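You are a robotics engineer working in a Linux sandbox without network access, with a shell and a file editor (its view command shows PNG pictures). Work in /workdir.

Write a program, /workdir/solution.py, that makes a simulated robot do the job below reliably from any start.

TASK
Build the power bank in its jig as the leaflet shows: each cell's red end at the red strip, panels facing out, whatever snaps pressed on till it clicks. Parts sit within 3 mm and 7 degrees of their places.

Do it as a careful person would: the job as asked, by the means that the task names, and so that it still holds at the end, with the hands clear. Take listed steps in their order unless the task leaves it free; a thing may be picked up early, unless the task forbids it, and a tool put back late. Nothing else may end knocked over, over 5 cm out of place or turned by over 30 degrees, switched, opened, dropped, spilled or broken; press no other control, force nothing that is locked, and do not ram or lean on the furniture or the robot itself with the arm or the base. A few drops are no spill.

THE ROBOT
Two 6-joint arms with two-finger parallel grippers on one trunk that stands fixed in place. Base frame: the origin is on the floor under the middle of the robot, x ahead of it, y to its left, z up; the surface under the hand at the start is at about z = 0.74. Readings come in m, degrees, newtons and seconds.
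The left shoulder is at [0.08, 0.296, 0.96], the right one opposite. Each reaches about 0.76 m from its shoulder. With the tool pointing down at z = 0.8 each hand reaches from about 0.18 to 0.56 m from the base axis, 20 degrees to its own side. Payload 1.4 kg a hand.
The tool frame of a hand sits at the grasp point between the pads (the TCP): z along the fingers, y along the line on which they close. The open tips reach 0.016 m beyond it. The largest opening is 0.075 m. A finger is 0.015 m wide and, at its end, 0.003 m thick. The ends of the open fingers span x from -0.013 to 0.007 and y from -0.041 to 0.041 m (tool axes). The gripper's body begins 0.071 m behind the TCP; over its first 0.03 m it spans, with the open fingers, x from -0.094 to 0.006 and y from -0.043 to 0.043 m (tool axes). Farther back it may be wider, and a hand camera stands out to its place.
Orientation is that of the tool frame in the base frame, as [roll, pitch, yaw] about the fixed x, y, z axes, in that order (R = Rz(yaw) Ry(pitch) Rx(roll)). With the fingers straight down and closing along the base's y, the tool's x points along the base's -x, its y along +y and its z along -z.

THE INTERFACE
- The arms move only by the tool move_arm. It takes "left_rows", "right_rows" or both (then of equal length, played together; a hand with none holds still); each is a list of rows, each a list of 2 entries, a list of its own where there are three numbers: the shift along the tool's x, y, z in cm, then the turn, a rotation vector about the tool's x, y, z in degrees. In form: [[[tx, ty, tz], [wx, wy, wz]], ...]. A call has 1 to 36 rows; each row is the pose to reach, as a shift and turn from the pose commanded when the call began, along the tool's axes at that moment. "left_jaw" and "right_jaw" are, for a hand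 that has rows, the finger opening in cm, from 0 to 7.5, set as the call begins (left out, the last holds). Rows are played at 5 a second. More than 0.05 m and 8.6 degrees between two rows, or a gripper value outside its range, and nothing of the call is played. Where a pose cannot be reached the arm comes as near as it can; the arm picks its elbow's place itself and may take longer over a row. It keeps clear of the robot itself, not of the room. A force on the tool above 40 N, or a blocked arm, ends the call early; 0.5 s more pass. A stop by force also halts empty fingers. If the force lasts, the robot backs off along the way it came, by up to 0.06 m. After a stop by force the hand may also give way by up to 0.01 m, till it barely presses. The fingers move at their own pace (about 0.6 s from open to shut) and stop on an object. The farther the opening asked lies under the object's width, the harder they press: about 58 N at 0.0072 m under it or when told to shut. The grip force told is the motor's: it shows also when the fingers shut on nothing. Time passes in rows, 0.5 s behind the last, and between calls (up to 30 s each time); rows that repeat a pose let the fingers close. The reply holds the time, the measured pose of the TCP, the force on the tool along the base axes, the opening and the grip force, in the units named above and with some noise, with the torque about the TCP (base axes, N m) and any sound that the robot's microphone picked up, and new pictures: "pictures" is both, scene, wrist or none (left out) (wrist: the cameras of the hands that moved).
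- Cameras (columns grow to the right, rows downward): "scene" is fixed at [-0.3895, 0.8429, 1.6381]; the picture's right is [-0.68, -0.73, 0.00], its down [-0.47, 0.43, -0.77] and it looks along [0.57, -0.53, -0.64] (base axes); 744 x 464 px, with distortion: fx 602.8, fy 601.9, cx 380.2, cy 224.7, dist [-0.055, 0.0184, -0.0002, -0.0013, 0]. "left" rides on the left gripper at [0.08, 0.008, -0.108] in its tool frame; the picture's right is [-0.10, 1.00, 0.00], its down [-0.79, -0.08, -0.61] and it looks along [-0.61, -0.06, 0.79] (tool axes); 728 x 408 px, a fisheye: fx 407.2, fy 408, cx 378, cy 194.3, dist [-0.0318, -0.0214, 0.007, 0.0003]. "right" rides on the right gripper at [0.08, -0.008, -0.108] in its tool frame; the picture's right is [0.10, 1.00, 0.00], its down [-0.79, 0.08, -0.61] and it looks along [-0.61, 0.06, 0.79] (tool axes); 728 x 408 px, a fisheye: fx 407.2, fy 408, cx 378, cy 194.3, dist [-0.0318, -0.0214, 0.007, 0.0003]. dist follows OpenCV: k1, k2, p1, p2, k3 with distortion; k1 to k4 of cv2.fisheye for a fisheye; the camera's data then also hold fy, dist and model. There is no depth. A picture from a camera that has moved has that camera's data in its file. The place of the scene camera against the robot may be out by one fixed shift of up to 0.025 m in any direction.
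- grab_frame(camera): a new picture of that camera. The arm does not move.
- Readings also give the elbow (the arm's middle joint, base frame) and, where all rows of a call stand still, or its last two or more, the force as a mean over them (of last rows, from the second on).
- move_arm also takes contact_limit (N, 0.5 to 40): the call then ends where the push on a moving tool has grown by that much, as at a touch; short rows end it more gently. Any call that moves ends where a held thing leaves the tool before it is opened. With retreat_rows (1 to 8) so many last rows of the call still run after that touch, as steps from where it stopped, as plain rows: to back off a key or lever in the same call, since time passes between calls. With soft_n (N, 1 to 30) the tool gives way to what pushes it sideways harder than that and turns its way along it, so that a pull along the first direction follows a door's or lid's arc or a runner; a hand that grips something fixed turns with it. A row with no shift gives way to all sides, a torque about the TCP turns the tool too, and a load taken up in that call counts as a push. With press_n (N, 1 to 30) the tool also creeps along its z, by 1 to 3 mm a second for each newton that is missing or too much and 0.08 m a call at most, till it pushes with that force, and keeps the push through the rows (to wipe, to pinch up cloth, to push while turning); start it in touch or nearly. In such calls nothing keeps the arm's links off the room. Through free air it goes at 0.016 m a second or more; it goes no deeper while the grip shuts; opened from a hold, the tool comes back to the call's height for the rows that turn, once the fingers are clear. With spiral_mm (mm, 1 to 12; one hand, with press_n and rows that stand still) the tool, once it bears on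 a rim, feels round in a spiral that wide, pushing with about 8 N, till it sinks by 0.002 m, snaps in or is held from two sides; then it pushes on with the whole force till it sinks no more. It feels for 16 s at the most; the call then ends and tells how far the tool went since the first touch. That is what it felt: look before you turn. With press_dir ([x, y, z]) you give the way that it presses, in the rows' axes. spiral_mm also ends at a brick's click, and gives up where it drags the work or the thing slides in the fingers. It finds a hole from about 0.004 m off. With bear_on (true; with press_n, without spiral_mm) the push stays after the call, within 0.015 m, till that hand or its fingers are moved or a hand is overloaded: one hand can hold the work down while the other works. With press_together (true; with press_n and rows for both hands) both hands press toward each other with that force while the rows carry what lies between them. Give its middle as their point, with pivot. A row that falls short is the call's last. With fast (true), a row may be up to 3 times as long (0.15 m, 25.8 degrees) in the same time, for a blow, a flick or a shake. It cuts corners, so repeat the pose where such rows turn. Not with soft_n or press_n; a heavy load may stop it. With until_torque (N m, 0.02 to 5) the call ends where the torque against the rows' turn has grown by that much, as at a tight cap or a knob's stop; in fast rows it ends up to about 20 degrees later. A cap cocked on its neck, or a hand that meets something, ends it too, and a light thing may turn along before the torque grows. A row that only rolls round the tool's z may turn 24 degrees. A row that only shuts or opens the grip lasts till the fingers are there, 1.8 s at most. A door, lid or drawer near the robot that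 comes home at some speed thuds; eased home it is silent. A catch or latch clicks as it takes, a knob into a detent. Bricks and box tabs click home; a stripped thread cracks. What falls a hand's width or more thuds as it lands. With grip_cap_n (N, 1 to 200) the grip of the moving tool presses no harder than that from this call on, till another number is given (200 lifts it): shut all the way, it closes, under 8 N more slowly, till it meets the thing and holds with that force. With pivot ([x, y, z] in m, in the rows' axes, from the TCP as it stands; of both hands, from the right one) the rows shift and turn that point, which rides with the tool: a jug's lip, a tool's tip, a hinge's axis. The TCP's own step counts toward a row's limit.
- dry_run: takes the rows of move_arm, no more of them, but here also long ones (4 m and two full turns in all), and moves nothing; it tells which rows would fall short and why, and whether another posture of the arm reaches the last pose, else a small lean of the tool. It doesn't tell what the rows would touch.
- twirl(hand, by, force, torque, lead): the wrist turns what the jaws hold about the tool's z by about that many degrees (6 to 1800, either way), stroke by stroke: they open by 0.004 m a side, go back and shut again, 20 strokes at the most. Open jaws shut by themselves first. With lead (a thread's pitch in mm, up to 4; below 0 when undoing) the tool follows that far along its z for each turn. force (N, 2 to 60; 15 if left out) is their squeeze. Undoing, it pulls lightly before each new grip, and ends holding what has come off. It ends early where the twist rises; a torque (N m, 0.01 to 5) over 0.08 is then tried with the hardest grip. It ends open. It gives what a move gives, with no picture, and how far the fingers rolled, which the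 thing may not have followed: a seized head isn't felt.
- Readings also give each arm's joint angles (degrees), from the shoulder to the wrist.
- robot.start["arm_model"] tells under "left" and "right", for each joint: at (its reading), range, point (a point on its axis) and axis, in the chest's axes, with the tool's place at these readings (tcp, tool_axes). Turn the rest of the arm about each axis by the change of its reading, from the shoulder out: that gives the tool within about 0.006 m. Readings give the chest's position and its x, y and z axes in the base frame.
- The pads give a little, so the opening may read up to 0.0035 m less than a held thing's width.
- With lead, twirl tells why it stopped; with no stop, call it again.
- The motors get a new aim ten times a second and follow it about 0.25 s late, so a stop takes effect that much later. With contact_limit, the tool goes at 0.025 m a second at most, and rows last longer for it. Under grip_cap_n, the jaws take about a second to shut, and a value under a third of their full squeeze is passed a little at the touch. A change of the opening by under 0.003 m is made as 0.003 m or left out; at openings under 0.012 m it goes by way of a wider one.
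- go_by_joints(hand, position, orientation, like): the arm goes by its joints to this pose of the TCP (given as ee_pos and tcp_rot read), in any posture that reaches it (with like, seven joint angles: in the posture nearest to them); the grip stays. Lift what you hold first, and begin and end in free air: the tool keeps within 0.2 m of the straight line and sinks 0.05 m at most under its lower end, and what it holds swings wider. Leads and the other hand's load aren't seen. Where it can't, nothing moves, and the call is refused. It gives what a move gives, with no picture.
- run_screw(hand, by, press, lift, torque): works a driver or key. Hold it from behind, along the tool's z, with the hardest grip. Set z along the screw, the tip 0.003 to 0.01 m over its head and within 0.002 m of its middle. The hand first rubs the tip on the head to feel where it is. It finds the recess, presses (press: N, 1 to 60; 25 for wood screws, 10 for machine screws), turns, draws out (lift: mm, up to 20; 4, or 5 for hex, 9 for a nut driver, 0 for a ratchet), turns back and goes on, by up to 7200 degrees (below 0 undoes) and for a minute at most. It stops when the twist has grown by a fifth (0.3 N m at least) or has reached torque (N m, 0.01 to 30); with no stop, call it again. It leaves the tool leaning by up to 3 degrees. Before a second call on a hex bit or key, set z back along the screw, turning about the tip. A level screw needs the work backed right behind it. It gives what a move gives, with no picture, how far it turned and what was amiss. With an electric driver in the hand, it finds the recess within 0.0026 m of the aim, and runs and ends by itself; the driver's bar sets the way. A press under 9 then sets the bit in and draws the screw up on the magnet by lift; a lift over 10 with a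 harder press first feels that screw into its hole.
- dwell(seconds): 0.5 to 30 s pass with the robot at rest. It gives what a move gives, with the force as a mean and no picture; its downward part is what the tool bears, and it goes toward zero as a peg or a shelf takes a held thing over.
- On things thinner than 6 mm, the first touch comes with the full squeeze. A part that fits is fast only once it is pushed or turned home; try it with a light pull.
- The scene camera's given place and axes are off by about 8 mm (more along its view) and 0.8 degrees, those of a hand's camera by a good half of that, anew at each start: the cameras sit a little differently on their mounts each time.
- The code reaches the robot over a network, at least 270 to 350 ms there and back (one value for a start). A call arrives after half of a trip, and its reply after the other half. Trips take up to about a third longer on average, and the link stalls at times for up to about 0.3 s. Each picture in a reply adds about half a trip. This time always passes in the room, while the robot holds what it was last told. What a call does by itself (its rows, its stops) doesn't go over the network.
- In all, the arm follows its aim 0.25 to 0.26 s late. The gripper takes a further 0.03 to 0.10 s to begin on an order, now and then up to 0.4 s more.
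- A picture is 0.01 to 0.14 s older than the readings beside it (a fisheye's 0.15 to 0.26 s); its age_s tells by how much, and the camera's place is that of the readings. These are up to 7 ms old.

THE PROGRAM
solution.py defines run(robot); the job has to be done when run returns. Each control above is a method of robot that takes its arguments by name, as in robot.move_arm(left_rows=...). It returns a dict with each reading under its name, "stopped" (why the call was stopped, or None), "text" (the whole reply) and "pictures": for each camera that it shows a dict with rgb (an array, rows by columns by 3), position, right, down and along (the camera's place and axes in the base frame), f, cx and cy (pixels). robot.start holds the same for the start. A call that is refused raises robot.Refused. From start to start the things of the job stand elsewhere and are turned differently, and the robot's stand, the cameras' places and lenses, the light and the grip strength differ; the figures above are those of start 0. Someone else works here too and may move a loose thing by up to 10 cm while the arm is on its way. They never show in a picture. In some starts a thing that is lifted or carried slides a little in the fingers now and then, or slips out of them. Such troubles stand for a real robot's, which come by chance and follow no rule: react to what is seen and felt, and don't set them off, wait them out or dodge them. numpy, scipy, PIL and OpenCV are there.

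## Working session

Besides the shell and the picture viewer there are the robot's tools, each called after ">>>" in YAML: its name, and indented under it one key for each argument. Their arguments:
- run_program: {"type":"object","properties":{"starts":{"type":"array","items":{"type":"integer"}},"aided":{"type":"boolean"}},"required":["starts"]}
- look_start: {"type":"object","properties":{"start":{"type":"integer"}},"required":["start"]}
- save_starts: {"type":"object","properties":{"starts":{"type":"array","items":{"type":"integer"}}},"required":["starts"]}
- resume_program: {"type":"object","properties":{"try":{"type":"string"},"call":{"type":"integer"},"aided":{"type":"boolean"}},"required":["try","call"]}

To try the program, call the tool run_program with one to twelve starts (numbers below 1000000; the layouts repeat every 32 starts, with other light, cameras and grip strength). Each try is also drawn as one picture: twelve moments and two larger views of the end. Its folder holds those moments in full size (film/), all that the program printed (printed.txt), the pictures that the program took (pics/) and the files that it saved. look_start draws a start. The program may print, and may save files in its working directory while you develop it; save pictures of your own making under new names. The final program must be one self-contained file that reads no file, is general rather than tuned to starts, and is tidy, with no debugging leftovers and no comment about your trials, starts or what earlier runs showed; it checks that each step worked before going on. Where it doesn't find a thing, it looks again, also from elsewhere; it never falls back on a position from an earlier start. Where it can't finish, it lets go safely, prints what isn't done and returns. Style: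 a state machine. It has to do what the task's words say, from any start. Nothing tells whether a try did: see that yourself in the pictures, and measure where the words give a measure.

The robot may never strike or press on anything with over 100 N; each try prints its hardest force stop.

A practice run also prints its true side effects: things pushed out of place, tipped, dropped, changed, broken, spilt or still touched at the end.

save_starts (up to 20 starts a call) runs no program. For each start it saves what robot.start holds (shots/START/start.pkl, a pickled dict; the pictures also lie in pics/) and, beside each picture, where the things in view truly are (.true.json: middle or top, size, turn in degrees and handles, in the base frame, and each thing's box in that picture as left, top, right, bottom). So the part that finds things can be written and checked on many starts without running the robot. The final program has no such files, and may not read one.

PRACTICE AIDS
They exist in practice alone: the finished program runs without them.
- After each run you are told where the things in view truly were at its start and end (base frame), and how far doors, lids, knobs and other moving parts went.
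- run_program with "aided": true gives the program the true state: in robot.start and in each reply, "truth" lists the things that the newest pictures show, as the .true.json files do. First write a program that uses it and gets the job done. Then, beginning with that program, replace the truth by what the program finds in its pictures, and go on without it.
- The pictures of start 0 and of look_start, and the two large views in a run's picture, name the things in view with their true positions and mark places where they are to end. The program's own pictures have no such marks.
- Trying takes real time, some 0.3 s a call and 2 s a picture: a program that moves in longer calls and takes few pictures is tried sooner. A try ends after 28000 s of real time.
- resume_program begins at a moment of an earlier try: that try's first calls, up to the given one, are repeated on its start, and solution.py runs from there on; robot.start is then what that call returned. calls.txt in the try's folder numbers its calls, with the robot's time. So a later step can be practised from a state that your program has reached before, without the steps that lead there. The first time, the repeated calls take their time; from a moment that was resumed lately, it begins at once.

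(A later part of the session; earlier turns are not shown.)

```bash
cd /workdir && wc -l src/*.py && cat src/m_job.py
```

```text
    98 src/a_geom.py
   319 src/b_vision.py
    71 src/c_hand.py
   129 src/d_models.py
    65 src/e_kinematics.py
   182 src/f_arm.py
   206 src/g_parts.py
   159 src/h_find.py
   305 src/i_scene.py
   260 src/j_plan.py
   144 src/k_rig.py
   561 src/m_job.py
  2499 total


# ---------------------------------------------------------------- the job

# Where each hand looks from: x, distance from the middle line, z, turn outward, lean, opening.
LOOKOUTS = [(0.27, 0.39, 0.97, 24, -5, WIDE), (0.24, 0.26, 0.95, -10, -20, 0.045), (0.36, 0.18, 0.97, -10, -3, 0),
            (0.44, 0.18, 0.93, -3, 25, 0), (0.40, 0.50, 0.95, -20, 8, 0)]
SEARCH_GRID = [np.array([x, y, TABLE_Z]) for x in (0.27, 0.44, 0.61) for y in np.arange(-0.54, 0.64, 0.195)]
MOST_SETBACKS = 10          # in any one step
LOAD = 2.2                  # newtons with which a part bears on a ledge
SOFTNESS = 7.5 * MM         # how far the hand gives way sideways to a newton
IN_PADS = np.array([1, 0, 1, 0, 1, 0])      # the motions that flat pads leave to a part
GRASP_DOUBT = spread([1.8, 0.2, 1.3], [0.3, 1.5, 0.25])
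SLIDE_DOUBT = spread([5, 0.2, 5], [0.3, 10, 0.25])


def lookout(arm, x, y, z, yaw, pitch):
    return pose(pointing(yaw * arm.side, pitch), (x, y * arm.side, z))


def parking(arm):
    return lookout(arm, 0.22, 0.52, 0.97, 35, 0)


def hover(T, height):
    """A pose from which the hand comes straight down on T, or along its fingers where it leans sideways."""
    return shift(*unit(Z - T[2, 1] * T[:3, 1]) * height) @ T


@dataclass(eq=False)
class Step:
    """The building in of one part."""

    kind: Kind
    seat: np.ndarray
    part: Body = None           # once it has been let go in the seat
    done: bool = False          # whether it has been seen in place or, if it snaps, heard to click
    doubt: float = 1.0          # how likely it is to need a press
    taps: int = 0
    setbacks: float = 0.0


class Job:
    """The state machine: each state is a method that gives the next one."""

    def __init__(self, robot):
        self.rig, self.kinds = Rig(robot), kinds_in_order()
        self.scene = Scene(self.rig.arms)
        self.steps = [Step(kind, seat) for kind in self.kinds.values() for seat in kind.seats]
        self.step = self.steps[0]
        self.active = self.part = self.carry = self.last_seen = None
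        self.frame = self.goal = self.taken = None
        self.rounds, self.snaps, self.pops, self.glances = 0, 0, 0, []

    def run(self, state):
        while state:
            try:
                state = state()
            except Halted:
                state = self.setback(self.recover)

    # ------------------------------------------------------------ helpers

    @property
    def kind(self):
        return self.step.kind

    @property
    def arm(self):
        return self.carry.arm

    @property
    def floor(self):
        """The height above which the hands may move freely."""
        held = [arm.holding for arm in self.rig.arms]
        tops = [apply(body.pose, body.shape.corners)[:, 2].max() for body in self.scene.bodies() if body not in held]
        return max(tops + [TABLE_Z + 45 * MM]) + 15 * MM

    @property
    def clicked(self):
        """Whether something has snapped since the part was taken or touched."""
        return self.rig.snaps > self.snaps

    @property
    def unsnapped(self):
        """How many of the placed parts still have to snap."""
        return sum(bool(step.part and step.kind.guides.snap) for step in self.steps) - self.rig.snaps

    @property
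    def pressable(self):
        """The steps with a placed part that snaps and is not under the lid."""
        lid = [step.kind.name for step in self.steps].index("lid")
        return [step for step in self.steps[lid if self.steps[lid].part else 0:] if step.part and step.kind.guides.snap]

    def setback(self, state, weight=1.0):
        """Goes on with that state, unless too much has gone wrong in this step."""
        self.step.setbacks += weight
        if self.step.setbacks <= MOST_SETBACKS:
            return state
        return self.give_up if self.step.setbacks <= MOST_SETBACKS + 3 else self.report

    def planner(self, part):
        return Planner(self.scene, part, self.step.seat)

    def shun(self):
        """Makes the present grasp less likely to be chosen again."""
        self.part.shunned.append((self.arm, self.carry.index))

    def lose(self):
        """Forgets a part that is not where it was thought to be."""
        self.last_seen = self.part.place
        self.scene.parts.remove(self.part)
        self.part = None
        return self.setback(self.search)

    def travel(self, arm, T, jaw=None, margin=0.0):
        """Takes one hand to T, over all things, while the other keeps out of its way."""
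        if self.active not in (None, arm):
            self.park()
        self.active, arm.bias, arm.jaw = arm, np.zeros(3), jaw or arm.opening
        T = shift(*off_plate(hand_points(T, arm.jaw))) @ T
        if arm.adrift:
            self.rig.play(arm, self.rig.line(arm, arm.pose_at(self.rig.raised(arm, arm.aim, self.floor)), 0.01))
            with suppress(Halted):
                self.rig.jump(arm, arm.aim)
        self.rig.play(arm, self.rig.route(arm, T, self.floor + margin), jaw)

    def view_from(self, arm, T, jaw=None):
        self.travel(arm, T, jaw)
        return self.rig.look(arm)

    def park(self):
        if self.active:
            self.travel(self.active, parking(self.active), margin=0.03)
        self.active = None

    def look_at(self, point, distance=0.11):
        """A picture of that point, if a hand can get there."""
        arm, T = vantage(self.scene, self.rig.arms, point, distance)
        with suppress(Halted):
            if arm:
                view = self.view_from(arm, T, WIDE)
                self.scene.sight_fixtures(view)
                return view

    def housing_in(self, view):
        """The housing's pose as a picture shows it, or else as it is known."""
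        frame = self.scene.sight(view, self.scene.housing)
        return self.scene.housing.pose if frame is None else frame

    def gripping(self, arm):
        """Whether the fingers are as far apart as the grasp should keep them."""
        width, askew = self.kind.grasps.widths[self.carry.index], 10 * MM * abs(self.carry.pick[2, 1])
        return -2.2 * MM - 0.05 * width < arm.opening - width < 0.2 * MM + 0.05 * width + askew

    def gauge(self, view):
        """Finds how the part sits in the fingers. Since things behind it may mislead, a change has to suit
        the picture before as well; and since the hand shades the part, no shading is expected."""
        arm, shape, flat = view.arm, self.part.shape, np.zeros(3)
        self.part.pose = arm.held
        present, taken = inv(arm.grasp @ arm.mount), inv(self.taken @ arm.mount)
        others = self.scene.around(view, self.part)
        self.glances = self.glances[-1:] + [(view, others)]
        near = fit_shape(view, shape, taken, carried(GRASP_DOUBT, self.taken), flat, others)
        choices = [(present, 1.1), (between(present, near.T, 2)[0], 1.07), (near.T, 1.0)]
        if near.score < 0.5 and len(self.glances) > 1:
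            slid = fit_shape(view, shape, taken, carried(SLIDE_DOUBT, self.taken), flat, others).T
            if shape.distance(apply(inv(arm.mount @ slid), PAD_POINTS)).min() < 0:
                choices.append((slid, 0.6))
        best = np.argmax([trust * sum(0.05 + support(picture, shape, T, flat, behind) for picture, behind in self.glances)
                          for T, trust in choices])
        arm.grasp = inv(arm.mount @ choices[best][0])
        if best == 3:
            self.taken = self.taken @ from_twist(to_twist(inv(self.taken) @ arm.grasp) * IN_PADS)
        self.part.pose = arm.held

    def measure(self, view):
        """Fits the held part and the housing to one picture; gives whether the housing showed."""
        scene = self.scene
        self.gauge(view)
        frame = scene.sight(view, scene.housing)
        if frame is not None:
            self.frame = frame
        return frame is not None

    def tool_at(self, offset=(0, 0, 0, 0)):
        """The tool's pose that holds the part in its seat, moved by an offset (x, y, z, turn) in the housing's axes."""
        seat = shift(*self.goal[:3, 3] + offset[:3]) @ turn(Z, offset[3]) @ pose(self.goal[:3, :3])
        return self.frame @ seat @ self.arm.grasp

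    def landing(self):
        """By how much the held part's foot is off its seat (x, y, z, turn) in the housing's axes,
        and the heights of its two ends."""
        held, kind = inv(self.frame) @ self.arm.held, self.kind
        points = kind.foot + np.vstack([0 * Z, kind.ends * (kind.axle is None)]) @ self.goal[:3, :3]
        misses = apply(held, points) - apply(self.goal, points)
        return np.r_[misses[0], wrap(heading(held) - heading(self.goal))], misses[1:, 2]

    def touch_down(self, offset, within, tries):
        """Lowers the held part lightly till it lands near an offset (x, y) from its seat, and gives its landing."""
        arm, guides = self.arm, self.kind.guides
        for _ in range(tries):
            self.rig.hop(arm, self.tool_at(np.r_[offset, 0, 0]), guides.entry + 7 * MM, guides.ledge - 8 * MM)
            miss = self.landing()[0]
            arm.bias = arm.bias + 0.5 * self.frame[:3, :2] @ (offset - miss[:2])
            if norm(offset - miss[:2]) < within or self.clicked:
                break
        return miss

    def slide(self, offset, push=(0, 0)):
        """Pushes the held part along what it bears on, to an offset, and gives its landing."""
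        foot = apply(inv(self.arm.grasp), self.kind.foot)
        self.rig.rub(self.arm, self.tool_at(offset), foot, LOAD, self.frame[:3, :2] @ push)
        return self.landing()

    def rub_in(self):
        """Sets the part down and rubs it to and fro, edging sideways, till it drops in; gives whether it did.
        The push that it takes each way is learnt from stroke to stroke."""
        guides = self.kind.guides
        start, *targets = guides.zigzag()
        miss, heights = self.slide(self.touch_down(start, 2.4 * MM, 3) * [1, 1, 1, 0])
        ledge = heights - max(heights.mean() - guides.ledge - 3 * MM, 0)
        pushes = np.outer([1, -1], 0.5 * unit(guides.stroke))
        for count, target in enumerate(targets):
            if self.clicked or heights.max() < guides.low or (ledge - heights).min() > guides.sink:
                return np.abs(miss[:2]).max() < 6 * MM
            if np.abs(miss[:2]).max() > 9 * MM:
                break
            miss, heights = self.slide(np.r_[target, miss[2], 0], pushes[count % 2])
            pushes[count % 2] += (0.6 * (target - miss[:2]) / SOFTNESS).clip(-0.4, 0.4)
            pushes = pushes.clip(-1 - 2 * (guides.stroke > 0), 1 + 2 * (guides.stroke > 0))
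        return False

    def set_on(self):
        """Sets the part down till it lands on its seat; gives whether it did."""
        return norm(self.touch_down(np.zeros(2), 0.9 * MM, 8)[:2]) < 0.9 * MM or self.clicked

    def lay_down(self, goal):
        """Sets the held part on the table, so that it comes to rest at the goal."""
        arm = self.active
        tool = eased(goal @ arm.grasp)
        tool[2, 3] += TABLE_Z - apply(tool @ inv(arm.grasp), self.part.shape.points)[:, 2].min()
        self.travel(arm, shift(z=14 * MM) @ tool)
        self.rig.hop(arm, tool, 11 * MM, -7 * MM)
        self.leave_at(goal)

    def touch(self, arm, T, tip):
        """Sets the shut fingertips lightly on what lies under them at the pose T."""
        self.rig.settle(arm, shift(z=7 * MM) @ T, tip, 0.8 * MM, 2.5 * MM, 3, 5 * MM)
        self.rig.hop(arm, T, 4 * MM, -7 * MM)

    def let_go(self):
        """Opens the fingers as far as there is room, and lifts them clear."""
        rig, arm = self.rig, self.active
        rig.relax(arm)
        shut = arm.opening
        jaws = shut + np.array([12, 9, 6.5, 4.8, 3.6]) * MM
        room = clearance(hand_points(np.tile(arm.pose, (len(jaws), 1, 1)), jaws), self.scene.bodies(arm.holding))
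        jaw = jaws[(room >= min(room[-1] - 0.1 * MM, 1.5 * MM)).argmax()]
        for extra in 0, 3 * MM:
            rig.grip(arm, jaw + extra)
            if arm.opening > shut + 2 * MM:
                break
        arm.holding = None
        rig.play(arm, rig.line(arm, hover(arm.pose, 22 * MM), 5 * MM))

    def leave_at(self, T):
        """Notes where the active hand leaves the part."""
        self.part.pose, self.part.cov = T, spread(2, 4)
        self.part.pin(self.active, self.active.q)

    def in_seat(self, view):
        """Whether a picture shows the placed part in its seat; None if it does not show the part."""
        part = self.part
        seat = self.housing_in(view) @ part.seat
        part.pose, part.cov = seat, spread([1.5, 1.5, 3], 3)
        if self.scene.examine(view, part)[0] > FAIR:
            off, ray = to_twist(inv(seat) @ part.pose), unit(apply(inv(part.pose), view.camera[:3, 3]))
            off[:3] -= ray * np.clip(ray @ off[:3], -2.5 * MM, 2.5 * MM)
            off[3:] -= 0 if part.kind.axle is None else part.kind.axle * (part.kind.axle @ off[3:])
            return norm(off[:3]) < 2.2 * MM and norm(off[3:]) < 5 * DEG

    # ------------------------------------------------------------ states

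    def overview(self):
        """Both hands look over the table; their cameras are gauged on the fingers, and all things are found."""
        rig, scene, views = self.rig, self.scene, []
        for arm in sorted(rig.arms, key=lambda arm: -abs(arm.pose[1, 3])):
            rig.jump(arm, arm.joints_for(parking(arm)))
        for arm in rig.arms:
            own = []
            for *spot, jaw in LOOKOUTS:
                rig.play(arm, rig.line(arm, shift(x=-0.01 * self.step.setbacks) @ lookout(arm, *spot), 0.035), jaw)
                own.append(rig.look(arm))
                own[-1].hidden[:] = 0
            rig.play(arm, rig.line(arm, parking(arm), 0.035))
            arm.mount = find_mount(arm.hand, [(view, view.opening) for view in own[:2]])[0]
            arm.wood = wood_colour([view.mask_fingers() for view in own])
            views += own
        scene.find_housing(views)
        if not scene.housing:
            return self.setback(self.overview)
        scene.find_leaflet(views)
        scene.take_stock(views, self.kinds)
        return self.choose

    def choose(self):
        """Takes up the leaflet's next step; before a new kind of part, all that snaps has to have clicked."""
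        waiting, pressable = [step for step in self.steps if not step.part], self.pressable
        if self.rig.pops > self.pops:
            self.pops, near = self.rig.pops, (self.scene.housing.pose @ self.step.seat)[:3, 3]
            for step in pressable:
                step.doubt = max(step.doubt, 0.9 * np.exp(-max(step.part.distance(near), 0) / 0.04))
        if pressable and not (waiting and pressable[-1].kind is waiting[0].kind):
            if self.unsnapped > 0 or any(step.doubt == 1 for step in pressable):
                self.step = max(pressable, key=lambda step: step.doubt)
                return self.tap
            for step in pressable:
                step.done, step.doubt = True, 0.01
                self.scene.merge(step.part)
        if not waiting:
            return self.finish
        self.step = waiting[0]
        return self.plan

    def plan(self):
        """Picks the part, the hand and the grasp."""
        self.scene.refresh()
        planners, arms = [self.planner(part) for part in self.scene.loose(self.kind)], self.rig.arms
        if not planners:
            return self.setback(self.search)
        carries = [planner.direct(planner.part.pose, arms) for planner in planners]
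        if cheapest(carries).cost > DETOUR + 1:
            carries = [planner.plan(planner.part.pose, arms) for planner in planners]
        self.carry = cheapest(carries)
        self.part = planners[carries.index(self.carry)].part
        return self.inspect if np.isfinite(self.carry.cost) else self.draw_near

    def draw_near(self):
        """Drags a part that no grasp reaches toward the robot, with the fingertips on its top."""
        rig, scene, part = self.rig, self.scene, self.part
        known = part.top
        arm, T, tip, cost = fingertips_on(rig.arms, known, scene.bodies(part), None, int(self.step.setbacks), range(-56, 57, 14))
        if not (np.isfinite(cost) and scene.reexamine(self.view_from(arm, hover(T, 30 * MM), WIDE), part)):
            return self.lose()
        if np.isfinite(self.planner(part).plan(part.pose, rig.arms).cost):
            return self.setback(self.plan, 0.5)
        T, way = shift(*part.top - known) @ T, unit((0.4 * X - known) * [1, 1, 0])
        self.travel(arm, hover(T, 20 * MM), 0)
        self.touch(arm, T, tip)
        start = arm.pose
        for step in self.planner(part).drag(way):
            rig.rub(arm, shift(*step) @ start, tip, 3, 1.5 * way)
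        self.leave_at(shift(*(arm.pose - start)[:2, 3]) @ part.pose)
        rig.play(arm, rig.line(arm, shift(z=20 * MM) @ arm.pose, 8 * MM))
        return self.setback(self.plan)

    def search(self):
        """Looks for a part of the next kind: where one was last seen, round that place, then all over the table."""
        scene, views = self.scene, []
        centre = scene.housing.place if self.last_seen is None else np.r_[self.last_seen[:2], TABLE_Z]
        near = [centre + 0.07 * way for way in (0 * X, -X, Y, X, -Y)] if self.last_seen is not None else []
        known = len(scene.loose(self.kind))
        for point in near + sorted(SEARCH_GRID, key=lambda point: norm(point - centre)):
            view = self.look_at(point, 0.12 + 0.01 * (self.step.setbacks % 3))
            if view:
                views = views[-2:] + [view]
                scene.find(views, self.kind)
            if len(scene.loose(self.kind)) > known:
                scene.ground(scene.parts[-1])
                break
        return self.plan

    def inspect(self):
        """Looks at the part from just above, and plans the grasp anew on what it sees."""
        part, scene = self.part, self.scene
        for _ in range(3):
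            arm, planned = self.arm, self.carry.pick
            view = self.view_from(arm, hover(planned, 35 * MM + 0.25 * part.kind.size.max()), WIDE)
            scene.sight_fixtures(view)
            if not scene.reexamine(view, part):
                view = self.look_at(part.place)
                if not (view and scene.reexamine(view, part)):
                    return self.lose()
            for other in scene.parts:
                if other is not part and other.seat is None and other.distance(part.place) < 0.05:
                    scene.examine(view, other, 2)
            planner = self.planner(part)
            carry = planner.plan(part.pose, [arm])
            if carry.cost > self.carry.cost + 2:
                carry = planner.plan(part.pose, self.rig.arms)
            if not np.isfinite(carry.cost):
                return self.setback(self.plan)
            self.carry, moved = carry, to_twist(inv(planned) @ carry.pick)
            if carry.arm is arm and norm(moved[:3]) < 0.025 and norm(moved[3:]) < 22 * DEG:
                break
        return self.take

    def take(self):
        """Comes down over the part, shuts the fingers, makes sure that they hold it, and lifts it."""
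        rig, arm, part, carry = self.rig, self.arm, self.part, self.carry
        self.travel(arm, hover(carry.pick, 26 * MM), carry.opening)
        rig.settle(arm, hover(carry.pick, 14 * MM), PAD, 1 * MM, 2.5 * MM, 3, 4 * MM)
        rig.settle(arm, carry.pick, PAD, 0.8 * MM, 0.8 * MM, 5)
        miss = to_twist(inv(carry.pick) @ arm.pose)
        rig.grip(arm, 0)
        if not self.gripping(arm):
            rig.grip(arm, carry.opening)
            rig.play(arm, rig.line(arm, hover(arm.pose, 24 * MM), 5 * MM))
            self.shun()
            return self.setback(self.plan)
        arm.holding, part.anchor, askew = part, None, inv(part.pose) @ arm.pose
        arm.grasp = self.taken = part.kind.grasps.poses[carry.index] @ from_twist(miss * IN_PADS)
        self.frame, self.goal = self.scene.housing.pose, inv(self.scene.housing.pose) @ carry.goal
        self.rounds, self.snaps, self.glances = 0, rig.snaps, []
        rig.play(arm, rig.line(arm, hover(arm.pose, 24 * MM), 4 * MM) + [arm.joints_for(hover(arm.pose, 45 * MM))])
        view = rig.look(arm)
        if arm.opening > part.kind.grasps.widths[carry.index] + 1 * MM:
            arm.grasp = askew
            return self.setback(self.put_aside, 0.5)
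        self.gauge(view)
        return self.bring if carry.final else self.put_down

    def put_down(self):
        """Lays the part on the table, to take it another way."""
        self.lay_down(self.carry.goal)
        self.let_go()
        return self.setback(self.plan, 0.5)

    def put_aside(self):
        """Gives up a grasp with which the part would not go in."""
        goal = self.planner(self.part).aside(self.arm) if self.kind.stands else None
        if goal is None:
            return self.bring if self.carry.final else self.put_down
        self.shun()
        self.carry.goal, self.carry.final = goal, False
        return self.put_down

    def bring(self):
        """Holds the part over its seat, and sees both in one picture."""
        arm, entry = self.arm, self.kind.guides.entry
        if self.kind.stands and self.rounds == 0 and arm.leeway(self.tool_at((0, 0, entry + 6 * MM, 0))) < 0:
            self.rounds += 1
            return self.setback(self.put_aside)
        seen = self.measure(self.view_from(arm, self.tool_at((0, 0, entry + 14 * MM, 0))))
        if arm.empty:
            return self.setback(self.recover)
        if not seen:
            asides = np.array([self.tool_at((x, y, entry + 30 * MM, 0)) for x, y in ((0, -0.075), (0.04, -0.075), (0, 0.06))])
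            asides = asides[np.isfinite(reach_costs(arm, asides))]
            if any(self.measure(self.view_from(arm, aside)) for aside in asides) or len(asides):
                self.travel(arm, self.tool_at((0, 0, entry + 14 * MM, 0)))
        grasp = arm.grasp
        self.rig.settle(arm, self.tool_at((0, 0, entry + 6 * MM, 0)), inv(grasp)[:3, 3], 0.8 * MM, 2.5 * MM, 3)
        self.measure(self.rig.look(arm))
        return self.insert if np.abs(apply(inv(grasp) @ arm.grasp, PAD) - PAD).max() < 3 * MM else self.setback(self.bring)

    def insert(self):
        """Brings the part into its guides and works it down in them."""
        guides = self.kind.guides
        if not (self.rub_in() if guides.sink else self.set_on()):
            self.rounds += 1
            return self.release if self.clicked else self.setback(self.bring if self.rounds % 3 else self.put_aside)
        miss = self.landing()[0]
        if guides.snap == "held":
            self.rig.press(self.arm, apply(inv(self.arm.grasp), self.kind.foot), self.snaps)
        elif miss[2] > guides.home + 1.5 * MM:
            for way in BOTH:
                miss = self.slide(miss - [0, 0, 2 * MM, 0], 0.7 * way * unit(guides.stroke))[0]
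        return self.release

    def release(self):
        """Lets the part go in its seat."""
        step, part = self.step, self.part
        self.leave_at(self.frame @ self.goal)
        step.part, step.doubt, step.taps, part.seat, self.last_seen = part, 1.0, 0, self.goal, None
        self.let_go()
        if not self.kind.guides.snap:
            return self.check
        if self.clicked:
            step.done, step.doubt = True, 0.2
        return self.choose

    def tap(self):
        """Presses a placed part home with the shut fingertips."""
        rig, step, known = self.rig, self.step, self.scene.housing.pose
        top = apply(known @ step.seat, step.kind.shape.bounds[1] * Z)
        arm, T, tip, _ = fingertips_on(rig.arms, top, self.scene.bodies(step.part), self.active, step.taps)
        self.part, self.snaps, step.taps, step.doubt = step.part, rig.snaps, step.taps + 1, step.doubt / 2
        T = self.housing_in(self.view_from(arm, shift(z=20 * MM) @ T, 0)) @ inv(known) @ T
        self.touch(arm, T, tip)
        rig.press(arm, tip, self.snaps)
        rig.play(arm, rig.line(arm, shift(z=20 * MM) @ T, 8 * MM))
        if self.clicked or self.unsnapped <= 0:
            step.done, step.doubt = True, 0.01
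            return self.choose
        return self.setback(self.choose if step.done else self.check)

    def check(self):
        """Looks whether the part lies in its seat; if it does not, or will not click, it is taken out again."""
        step, part, arm = self.step, self.part, self.active
        seated = self.in_seat(self.view_from(arm, hover(arm.pose, 28 * MM), WIDE))
        if not seated:
            view = self.look_at(part.place, 0.08)
            seated = self.in_seat(view) if view else seated
        if not self.kind.guides.snap:
            step.done = bool(seated)
        elif seated and step.taps < 2:
            return self.choose
        elif seated is not None and not np.isfinite(self.planner(part).plan(part.pose, self.rig.arms).cost):
            return self.choose
        if step.done:
            return self.choose
        step.part = part.seat = None
        return self.setback(self.plan)

    def recover(self):
        """Sorts things out after a move that ended early."""
        arm, step = self.active, self.step
        if not self.scene.housing:
            return self.overview
        if not (arm and arm.holding):
            if step.part:
                return self.choose if step.done or self.kind.guides.snap else self.check
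            if self.part and self.carry.arm:
                self.shun()
            return self.plan
        if step.part or self.clicked:
            return self.release
        self.part.pose = arm.held
        self.rig.play(arm, [arm.aim] * 4)
        if arm.empty:
            arm.holding = None
            return self.lose()
        self.rounds += 1
        return self.put_aside if self.rounds > 1 else self.bring if self.carry.final else self.put_down

    def give_up(self):
        """Lays down what the hand holds, and takes the hands away."""
        arm = self.active
        if arm and arm.holding:
            goal = None if self.step.part or self.clicked else self.planner(self.part).aside(arm)
            if goal is not None:
                self.lay_down(goal)
            self.let_go()
        return self.finish

    def finish(self):
        self.park()
        return self.report

    def report(self):
        left = [step.kind.name for step in self.steps if not step.done]
        if self.unsnapped > 0:
            left.append(f"{self.unsnapped} placed but not snapped")
        print("Not done: " + ", ".join(left) if left else "The power bank is built.")


def run(robot):
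    job = Job(robot)
    job.run(job.overview)
```

```bash
cd /workdir && cat src/k_rig.py src/j_plan.py
```

```text
# ---------------------------------------------------------------- moving the arms

PRESSES = (20, 27, 33)      # newtons, one after the other till the click


class Halted(Exception):
    """A move ended early."""


def between(A, B, count):
    """Poses along the straight way from A to B, ending with B."""
    turning = rotvec(A[:3, :3].T @ B[:3, :3])
    return [pose(A[:3, :3] @ rot(turning * s), A[:3, 3] + s * (B[:3, 3] - A[:3, 3])) for s in np.arange(1, count + 1) / count]


def strides(A, B, step):
    """How many rows the way from A to B takes."""
    twist = to_twist(inv(A) @ B)
    return int(max(norm(twist[:3]) / step, norm(twist[3:]) / (7 * DEG))) + 1


class Rig:
    """The robot's controls, in terms of paths of joint angles. It counts the snaps heard, less those that popped open."""

    def __init__(self, robot):
        self.robot, self.arms = robot, [Arm(hand, robot.start) for hand in SIDE]
        self.snaps = self.pops = 0

    def call(self, control, **arguments):
        try:
            reply = getattr(self.robot, control)(**arguments)
        except self.robot.Refused as reason:
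            raise Halted(reason) from None
        for arm in self.arms:
            arm.read(reply)
        heard = str(reply.get("heard"))
        self.snaps += heard.count("click") + heard.count("snap") - heard.count("pop")
        self.pops += heard.count("pop")
        return reply

    def jump(self, arm, q):
        """Goes by the joints; afterwards the commanded pose is known exactly."""
        T = arm.base @ chain(q)[0]
        angles = Rotation.from_matrix(T[:3, :3]).as_euler("xyz", degrees=True)
        self.call("go_by_joints", hand=arm.hand, position=T[:3, 3].tolist(), orientation=angles.tolist(),
                  like=(np.insert(q, 2, 0) / DEG).tolist())
        arm.aim, arm.adrift = q, False

    def play(self, arm, path, jaw=None, pictures="none"):
        """Moves through the joint angles of a path."""
        steps = [arm.aim]
        for q in map(within_limits, path):
            count = max(strides(chain(steps[-1])[0], chain(q)[0], 0.04), int(np.abs(q - steps[-1]).max() / (10 * DEG)) + 1)
            steps += list(np.linspace(steps[-1], q, count + 1)[1:])
        options = {} if jaw is None else {arm.hand + "_jaw": 100 * min(max(jaw, 0.0), WIDE)}
        for first in range(1, len(steps), 36):
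            origin, part = inv(chain(arm.aim)[0]), steps[first:first + 36]
            twists = [to_twist(origin @ chain(q)[0]) for q in part]
            options[arm.hand + "_rows"] = [[(t[:3] * 100).tolist(), (t[3:] / DEG).tolist()] for t in twists]
            reply = self.call("move_arm", pictures=pictures, **options)
            options, arm.aim = {}, part[-1]
            if reply["stopped"] or any("out of reach" in key for key in reply):
                arm.aim, arm.adrift = arm.q, True
                raise Halted(reply["stopped"] or "a pose is out of reach")
        return reply

    def look(self, arm):
        """The hand's picture, once the arm has come to rest."""
        for _ in range(3):
            before = arm.pose
            reply = self.play(arm, [arm.aim], pictures="wrist")
            if norm((arm.pose - before)[:3, 3]) < 1.5 * MM:
                break
        return View(arm, reply["pictures"][arm.hand]).mask_fingers()

    def grip(self, arm, jaw):
        self.play(arm, [arm.aim], jaw)

    def relax(self, arm):
        """Takes all strain out of the arm, so that it stays where it is when it lets go."""
        self.play(arm, [arm.q])

    def line(self, arm, T, step=0.02):
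        """The path straight from the commanded pose to T."""
        start = arm.pose_at(arm.aim)
        return [arm.joints_for(A) for A in between(start, T, strides(start, T, step))]

    def raised(self, arm, q, floor):
        """Joint angles at which the hand and what it holds are clear of the floor and of the robot."""
        T = arm.pose_at(q)
        points = hand_points(T, max(arm.opening, arm.jaw))
        lowest = points[:, 2].min()
        if arm.holding:
            lowest = min(lowest, apply(T @ inv(arm.grasp), arm.holding.shape.corners)[:, 2].min())
        lift = max(floor - lowest, 0) * Z
        lift += off_plate(points + lift)
        return within_limits(arm.joints_for(shift(*lift) @ T)) if lift.any() else q

    def route(self, arm, T, floor):
        """The path that rises clear of the floor, crosses over by the joints and comes down to T."""
        end = arm.joints_for(T)
        up, over = self.raised(arm, arm.aim, floor), self.raised(arm, end, floor)
        across = np.linspace(up, over, strides(chain(up)[0], chain(over)[0], 0.03) + 1)[1:]
        down = between(arm.pose_at(over), T, strides(arm.pose_at(over), T, 0.015))
        return (self.line(arm, arm.pose_at(up)) + [self.raised(arm, q, floor) for q in across] +
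                [arm.joints_for(A) for A in down])

    def settle(self, arm, T, point, across, upright, tries, step=3 * MM):
        """Goes straight to T, then makes up for friction till a point of the tool is within the given distances."""
        path = self.line(arm, shift(*arm.bias) @ T, step)
        for _ in range(tries):
            self.play(arm, path)
            miss = apply(T, point) - apply(arm.pose, point)
            arm.bias = (arm.bias + 0.8 * miss).clip(-8 * MM, 8 * MM)
            if (np.abs(miss) < [across, across, upright]).all():
                break
            path = [arm.joints_for(shift(*arm.bias) @ T)]
        return miss

    def hop(self, arm, T, top, bottom):
        """Lifts the command to a height over T, moves it across, and lowers it gently to another height."""
        start, T = arm.pose_at(arm.aim), shift(*arm.bias[:2]) @ T
        lift = T[2, 3] + top - start[2, 3]
        poses = [shift(z=lift * s) @ start for s in (0.6, 1, 1)] if lift > 5 * MM else []
        poses += [shift(z=z) @ T for z in np.linspace(top, bottom, int((top - bottom) / (3 * MM)) + 2)]
        self.play(arm, [arm.joints_for(A) for A in poses])

    def rub(self, arm, T, point, load, push):
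        """Bears with a load on a point of the tool and pushes it along to where T puts it; then the push ends."""
        q, point = arm.joints_for(T), apply(T, point)
        rest = q + arm.torques(q, -load * Z, point) / STIFFNESS
        far = rest + (arm.torques(q, push, point) + FRICTION * np.tanh((q - arm.q) / (0.3 * DEG))) / STIFFNESS
        self.play(arm, [*np.linspace(arm.aim, far, 4)[1:], far, far, rest] if push.any() else [rest, rest])

    def press(self, arm, point, snaps):
        """Presses down with a point of the tool, harder each time, till there are more snaps than that."""
        rest, point = arm.q, apply(arm.pose, point)
        with suppress(Halted):
            for force in PRESSES:
                if self.snaps <= snaps:
                    strain = arm.torques(rest, -force * Z, point) / STIFFNESS
                    self.play(arm, [rest + s * strain for s in (0.25, 0.45, 0.6, 0.75, 0.88, 1, 1, 1, 0.7, 0.4, 0.2, 0.1)])


# ---------------------------------------------------------------- choosing a hand and a grasp

def hand_surface():
    """Points on the shut hand in the tool's axes, and the way each moves along y as the hand opens."""
    points, sides = [], []
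    for z in np.array([16, 13, 10, 6, 2, -4, -11, -18, -25, -33, -43, -53, -66]) * MM:
        back = np.interp(-z, np.r_[-FINGER_BACK[:, 2], 0.07], np.r_[FINGER_BACK[:, 0], -0.06])
        thickness = np.interp(-z, np.r_[-TIP, -FINGER_OUTER[:, 2]], np.r_[2.6 * MM, FINGER_OUTER[:, 1]])
        for x in np.linspace(back, 6.8 * MM, 4):
            points += [(x, side * y, z) for side in BOTH for y in (0, thickness)]
            sides += [-1, -1, 1, 1]
    body = [(x, y, z) for x in np.linspace(-94, 6, 5) for y in np.linspace(-46, 46, 5) for z in (-71, -101)]
    camera = [(80 + x, y, -108 + z) for x in (-18, 18) for y in (-26, 0, 26) for z in (-25, 8)]
    return np.vstack([points, np.array(body + camera) * MM]), np.r_[sides, np.zeros(len(body + camera))]


HAND_POINTS, HAND_SIDES = hand_surface()
HAND_CORNERS = HAND_POINTS[ConvexHull(HAND_POINTS[:, ::2]).vertices]
PLATE = np.array([0.169, 0.856]) + np.outer(HAND_SIDES == 0, [0.014, 0.011])    # how far ahead or how high each point has to be
ROOMY = 8 * MM
LEAST_LEEWAY = 2.5 * DEG
DETOUR = 3.0


def hand_points(T, opening):
    """The hand's surface for one pose or an array of them."""
    local = HAND_POINTS + np.multiply.outer(opening, np.outer(HAND_SIDES / 2, Y))
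    return local @ np.swapaxes(T[..., :3, :3], -1, -2) + T[..., None, :3, 3]


def clearance(points, bodies):
    """For each set of points, how near it comes to the table or to any of the bodies, up to ROOMY."""
    gaps = np.minimum(points[..., 2].min(1) - TABLE_Z, ROOMY)
    first, last = points.min((0, 1), initial=np.inf), points.max((0, 1), initial=-np.inf)
    for body in bodies:
        corners = apply(body.pose, body.shape.corners)
        low, high = corners.min(0) - ROOMY, corners.max(0) + ROOMY
        if (last > low).all() and (first < high).all():
            sets, near = np.nonzero(((points > low) & (points < high)).all(2))
            np.minimum.at(gaps, sets, body.distance(points[sets, near]))
    return gaps


def off_plate(points):
    """The shift that takes the hand's points clear of the plate on which the arms stand."""
    depth = (PLATE - points[..., ::2]).clip(0)
    ahead = depth[..., 0] < depth[..., 1]
    return (depth[..., 0] * ahead).max(-1)[..., None] * X + (depth[..., 1] * ~ahead).max(-1)[..., None] * Z


def reach_costs(arm, T):
    """The cost of tool poses for their nearness to the joints' limits; wrist and camera have to clear the shoulders."""
    room, free = arm.leeway(T), True
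    for point, radius in (-LINKS[5][1], 0.155), (arm.mount[:3, 3], 0.12):
        place = T[..., :3, 3] + T[..., :3, :3] @ point
        free &= np.hypot(place[..., 0] - arm.base[0, 3], abs(place[..., 1]) - abs(arm.base[1, 3])) > radius
    return np.where((room > LEAST_LEEWAY) & free, 1.5 * np.maximum(0, 1 - room / (12 * DEG)) ** 2, np.inf)


def blind(arm, T, point):
    """For each tool pose, whether the plate hides the surroundings of a point from the camera."""
    (edge, top), eye = PLATE[0], T[..., :3, 3] + T[..., :3, :3] @ arm.mount[:3, 3]
    share = (top - point[2]) / np.maximum(eye[..., 2] - point[2], top - point[2])
    return (eye[..., 0] < edge + 0.01) & (share * eye[..., 0] + (1 - share) * (point[0] - 0.03) < edge)


def crowding(arm, T, openings, bodies, least, costs=0.0):
    """The cost of each pose of the hand for its nearness to the joints' limits and to other things."""
    costs = costs + reach_costs(arm, T)
    usable = np.flatnonzero(np.isfinite(costs))
    points = hand_points(T[usable], openings[usable])
    gaps = np.where(off_plate(points).any(1), -np.inf, clearance(points, bodies))
    costs[usable] += np.where(gaps > least, (np.maximum(0, least + 4 * MM - gaps) / (3 * MM)) ** 2, np.inf)
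    return costs


def rolled(T, angle):
    """Tool poses leant sideways about their pads."""
    pads, axes = T[:, :3, 3] + T[:, :3, :3] @ PAD, unit(np.cross(T[:, :3, 1], Z))
    R, leant = Rotation.from_rotvec(axes * angle).as_matrix(), T.copy()
    leant[:, :3, :3] = R @ T[:, :3, :3]
    leant[:, :3, 3] = pads - leant[:, :3, :3] @ PAD
    return leant


def pick_costs(arm, kind, T, bodies, wanted):
    """For each wanted grasp of a part lying at T: the least cost, and the tool's pose and opening that give it."""
    grasps, part = kind.grasps, Body(kind.shape, T)
    costs, poses, openings = np.full(len(wanted), np.inf), grasps.poses.copy(), grasps.widths.copy()
    for roll in sorted(np.arange(-kind.roll, kind.roll + 1, 5), key=abs):
        for (play, price), stance in product(((kind.play, 0), (0.6 * kind.play, 0.4), (4 * MM, 1.5)), kind.stances(T)):
            straight, price = stance @ grasps.poses, price + (roll / 18) ** 2
            chosen = np.flatnonzero(wanted & (straight[:, 2, 2] < -0.55) & (costs > price))
            tool, opening = rolled(straight[chosen], roll * DEG), np.minimum(grasps.widths[chosen] + play, WIDE)
            cost = crowding(arm, tool, opening, [*bodies, part], 0.3 * MM, price)
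            cost += reach_costs(arm, shift(z=25 * MM) @ tool)
            better = cost < costs[chosen]
            costs[chosen[better]], poses[chosen[better]] = cost[better], tool[better]
            openings[chosen[better]] = opening[better]
    return costs + grasps.costs + blind(arm, shift(z=50 * MM) @ poses, part.place), poses, openings


def put_costs(arm, grasps, widths, goal, bodies, drop):
    """For each grasp, the cost of bringing the part to the goal and letting it go a little above it."""
    tool = shift(z=drop) @ goal @ grasps
    lean = np.arccos(-tool[:, 2, 2].clip(-1, 1)) / DEG
    steep = np.where(lean < 57, (lean / 47) ** 2 + (np.maximum(lean - 31, 0) / 9) ** 2, np.inf)
    return crowding(arm, tool, widths + 1 * MM, bodies, -0.6 * MM, steep) + reach_costs(arm, shift(z=25 * MM) @ tool)


def eased(T):
    """Tool poses, turned back about their pads where they lean a little more than the table allows."""
    pitch = np.arctan2(-T[..., 2, 0], -T[..., 2, 2]).ravel()
    back = np.clip(pitch - pitch.clip(-32 * DEG, 38 * DEG), -22 * DEG, 22 * DEG)
    turns = np.tile(np.eye(4), (len(back), 1, 1))
    turns[:, :3, :3] = Rotation.from_rotvec(np.outer(back, Y)).as_matrix()
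    return T @ shift(*PAD) @ turns.reshape(T.shape) @ shift(*-PAD)


def table_costs(arm, T):
    """A rough cost of tool poses that take a part from the bare table."""
    lowest = (T[..., 2, :3] @ HAND_CORNERS.T).min(-1) + T[..., 2, 3]
    nearest = (T[..., 0, :3] @ HAND_CORNERS.T).min(-1) + T[..., 0, 3]
    usable = (lowest > TABLE_Z + 0.5 * MM) & (nearest > 0.21) & (T[..., 2, 2] < -0.55) & (abs(T[..., 2, 1]) < 0.1)
    return np.where(usable, reach_costs(arm, T), np.inf)


class Carry:
    """One pick and put: by which arm, with which grasp, and where the part is to go."""

    def __init__(self, cost=np.inf, arm=None, index=0, pick=None, opening=0.0, goal=None, final=True):
        self.cost, self.arm, self.index, self.pick, self.opening = cost, arm, index, pick, opening
        self.goal, self.final = goal, final


def cheapest(carries):
    return min(carries, key=lambda carry: carry.cost, default=Carry())


class Planner:
    """Finds the easiest way to bring a part to its seat, by way of the table where one grasp won't do."""

    def __init__(self, scene, part, seat):
        self.scene, self.part, self.kind, self.arms = scene, part, part.kind, scene.survey.arms
        self.bodies = scene.bodies(part) + [scene.leaflet] * bool(scene.leaflet)
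        self.goals = [scene.housing.pose @ seat @ twin for twin in self.kind.twins]
        self.seating = {arm: self.costs_to(arm, self.goals, self.kind.guides.home) for arm in self.arms}

    def costs_to(self, arm, goals, drop):
        grasps = self.kind.grasps
        return np.array([put_costs(arm, grasps.poses, grasps.widths, goal, self.bodies, drop) for goal in goals])

    def picks(self, arm, T, wanted):
        """As pick_costs, with a price on the grasps that are like one that has failed."""
        costs, poses, openings = pick_costs(arm, self.kind, T, self.bodies, wanted)
        grasps = self.kind.grasps.poses
        for index in [index for other, index in self.part.shunned if other is arm]:
            costs += 2.5 * np.exp(-4 * ((grasps - grasps[index]) ** 2).sum((1, 2)))
        return costs, poses, openings

    def direct(self, T, arms):
        """The best carry from the pose T straight to the seat; a part that can be stood upright first has to be."""
        carries, tumbled = [], self.kind.stands and len(self.kind.rests) > 1 and T[2, 2] < 0.7
        for arm in () if tumbled else arms:
            picks, poses, openings = self.picks(arm, T, np.isfinite(self.seating[arm]).any(0))
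            costs = self.seating[arm] + picks
            goal, index = np.unravel_index(costs.argmin(), costs.shape)
            carries.append(Carry(costs.min(), arm, index, poses[index], openings[index], self.goals[goal]))
        return cheapest(carries)

    def free_spots(self, count=8):
        """Places on the bare table, spread out and with as much room round them as there is."""
        spots = np.array([(x, y, TABLE_Z + 4 * MM) for x in np.arange(0.25, 0.56, 0.015) for y in np.arange(-0.5, 0.56, 0.015)])
        room = np.min([body.distance(spots) for body in self.bodies], 0) - norm(self.kind.shape.bounds[1, :2])
        merits, chosen = np.minimum(room, 0.05) - 0.03 * abs(spots[:, 1]) - 0.05 * abs(spots[:, 0] - 0.36), []
        merits[room < 0] -= 0.02
        for _ in range(count):
            chosen.append(spots[merits.argmax()])
            merits[np.linalg.norm(spots - chosen[-1], axis=1) < 0.07] = -np.inf
        return chosen

    def stopovers(self, rests):
        """Poses in which the part could rest on the table."""
        kind, poses = self.kind, []
        for x, y, _ in self.free_spots():
            for rest, yaw in product(rests, np.arange(0, 360, 20) * DEG):
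                T = pose(rot(Z * yaw), (x, y, TABLE_Z + kind.half_height(rest))) @ rest
                if min(body.distance(apply(T, kind.shape.points[::3])).min() for body in self.bodies) > 8 * MM:
                    poses.append(T)
        return np.array(poses)

    def detour(self, T, arms):
        """The best carry to a place on the table from which the seat can be reached."""
        grasps, stops = self.kind.grasps, self.stopovers(self.kind.rests if self.kind.stands else ())
        if not len(stops):
            return Carry()
        takes = stops[:, None] @ grasps.poses
        puts = eased(takes)
        take = {arm: table_costs(arm, takes) + grasps.costs for arm in self.arms}
        put = {arm: table_costs(arm, puts) for arm in self.arms}
        worth = np.min([(take[arm] + self.seating[arm].min(0)).min(1) for arm in self.arms], 0) + DETOUR
        worth[stops[:, 2, 2] < 0.7] = np.inf
        twice = np.min([(take[arm] + (put[arm] + worth[:, None]).min(0)).min(1) for arm in self.arms], 0) + DETOUR
        worth = np.minimum(worth, twice)[:, None]
        carries = []
        for arm in arms:
            picks, poses, openings = self.picks(arm, T, np.isfinite(put[arm] + worth).any(0))
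            costs = put[arm] + worth + picks
            stop, index = np.unravel_index(np.argsort(costs, None)[:600], costs.shape)
            costs = crowding(arm, puts[stop, index], grasps.widths[index] + 8 * MM, self.bodies, 0, costs[stop, index])
            stop, index = stop[costs.argmin()], index[costs.argmin()]
            carries.append(Carry(costs.min(), arm, index, poses[index], openings[index], stops[stop], False))
        return cheapest(carries)

    def aside(self, arm):
        """A place on the table for the part as it is held, if there is one."""
        stops = self.stopovers([pose(arm.held[:3, :3])])
        if len(stops):
            costs = crowding(arm, eased(stops @ arm.grasp), np.full(len(stops), arm.opening + 8 * MM), self.bodies, -4 * MM)
            if np.isfinite(costs.min()):
                return stops[costs.argmin()]

    def drag(self, way):
        """The shifts by which the part can be dragged that way over the table, step by step."""
        shifts = np.outer(np.arange(1, 8) * 12 * MM, way)
        points = apply(self.part.pose, self.kind.shape.points) + shifts[:, None]
        room = np.min([body.distance(points).min(1) for body in self.bodies], 0)
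        return shifts[np.minimum.accumulate(room) > min(room[0] - MM, 12 * MM)]

    def plan(self, T, arms):
        carry = self.direct(T, arms)
        return carry if carry.cost < DETOUR + 1 else cheapest([carry, self.detour(T, arms)])


def vantage(scene, arms, point, distance=0.11):
    """An arm and a pose of its tool from which its camera looks at a point."""
    turns = list(product(range(-90, 91, 15), range(-20, 51, 10)))
    poses = np.array([pose(pointing(*angles), point) @ shift(0.3 * distance, 0, -distance) for angles in turns])
    costs = np.array([(yaw / 90) ** 2 + ((pitch - 10) / 25) ** 2 for yaw, pitch in turns])
    bodies = [scene.leaflet] * bool(scene.leaflet)
    costs = np.array([crowding(arm, poses, np.full(len(poses), WIDE), bodies, 4 * MM, costs) +
                      20 * blind(arm, poses, point) + 3 * max(0, -arm.side * point[1]) for arm in arms])
    arm, index = np.unravel_index(costs.argmin(), costs.shape)
    return (arms[arm], poses[index]) if np.isfinite(costs.min()) else (None, None)


def fingertips_on(arms, point, bodies, active, whim, rolls=(0,)):
    """An arm, a pose in which its shut fingertips touch a point, the place of the touch on the tool, and the cost.
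    The pose is near the present one of the active arm, or chosen more at random the greater the whim."""
    poses = np.array([pose(pointing(*angles)) for angles in product(range(-120, 121, 10), range(0, 41, 5), rolls)])
    tips = np.array([HAND_POINTS[heights < heights.min() + 0.3 * MM].mean(0) for heights in poses[:, 2, :3] @ HAND_POINTS.T])
    poses[:, :3, 3] = point - np.einsum("nij,nj->ni", poses[:, :3, :3], tips)
    costs = np.array([crowding(arm, shift(z=3 * MM) @ poses, np.zeros(len(poses)), bodies, -2 * MM, 5 * (1 + poses[:, 2, 2])) +
                      (0.1 * ((poses - arm.pose)[:, :3, :3] ** 2).sum((1, 2)) if arm is active else 0.8) * (whim == 0)
                      for arm in arms])
    costs += np.random.default_rng(whim).random(costs.shape) * (whim > 0)
    arm, index = np.unravel_index(costs.argmin(), costs.shape)
    return arms[arm], poses[index], tips[index], costs.min()
```

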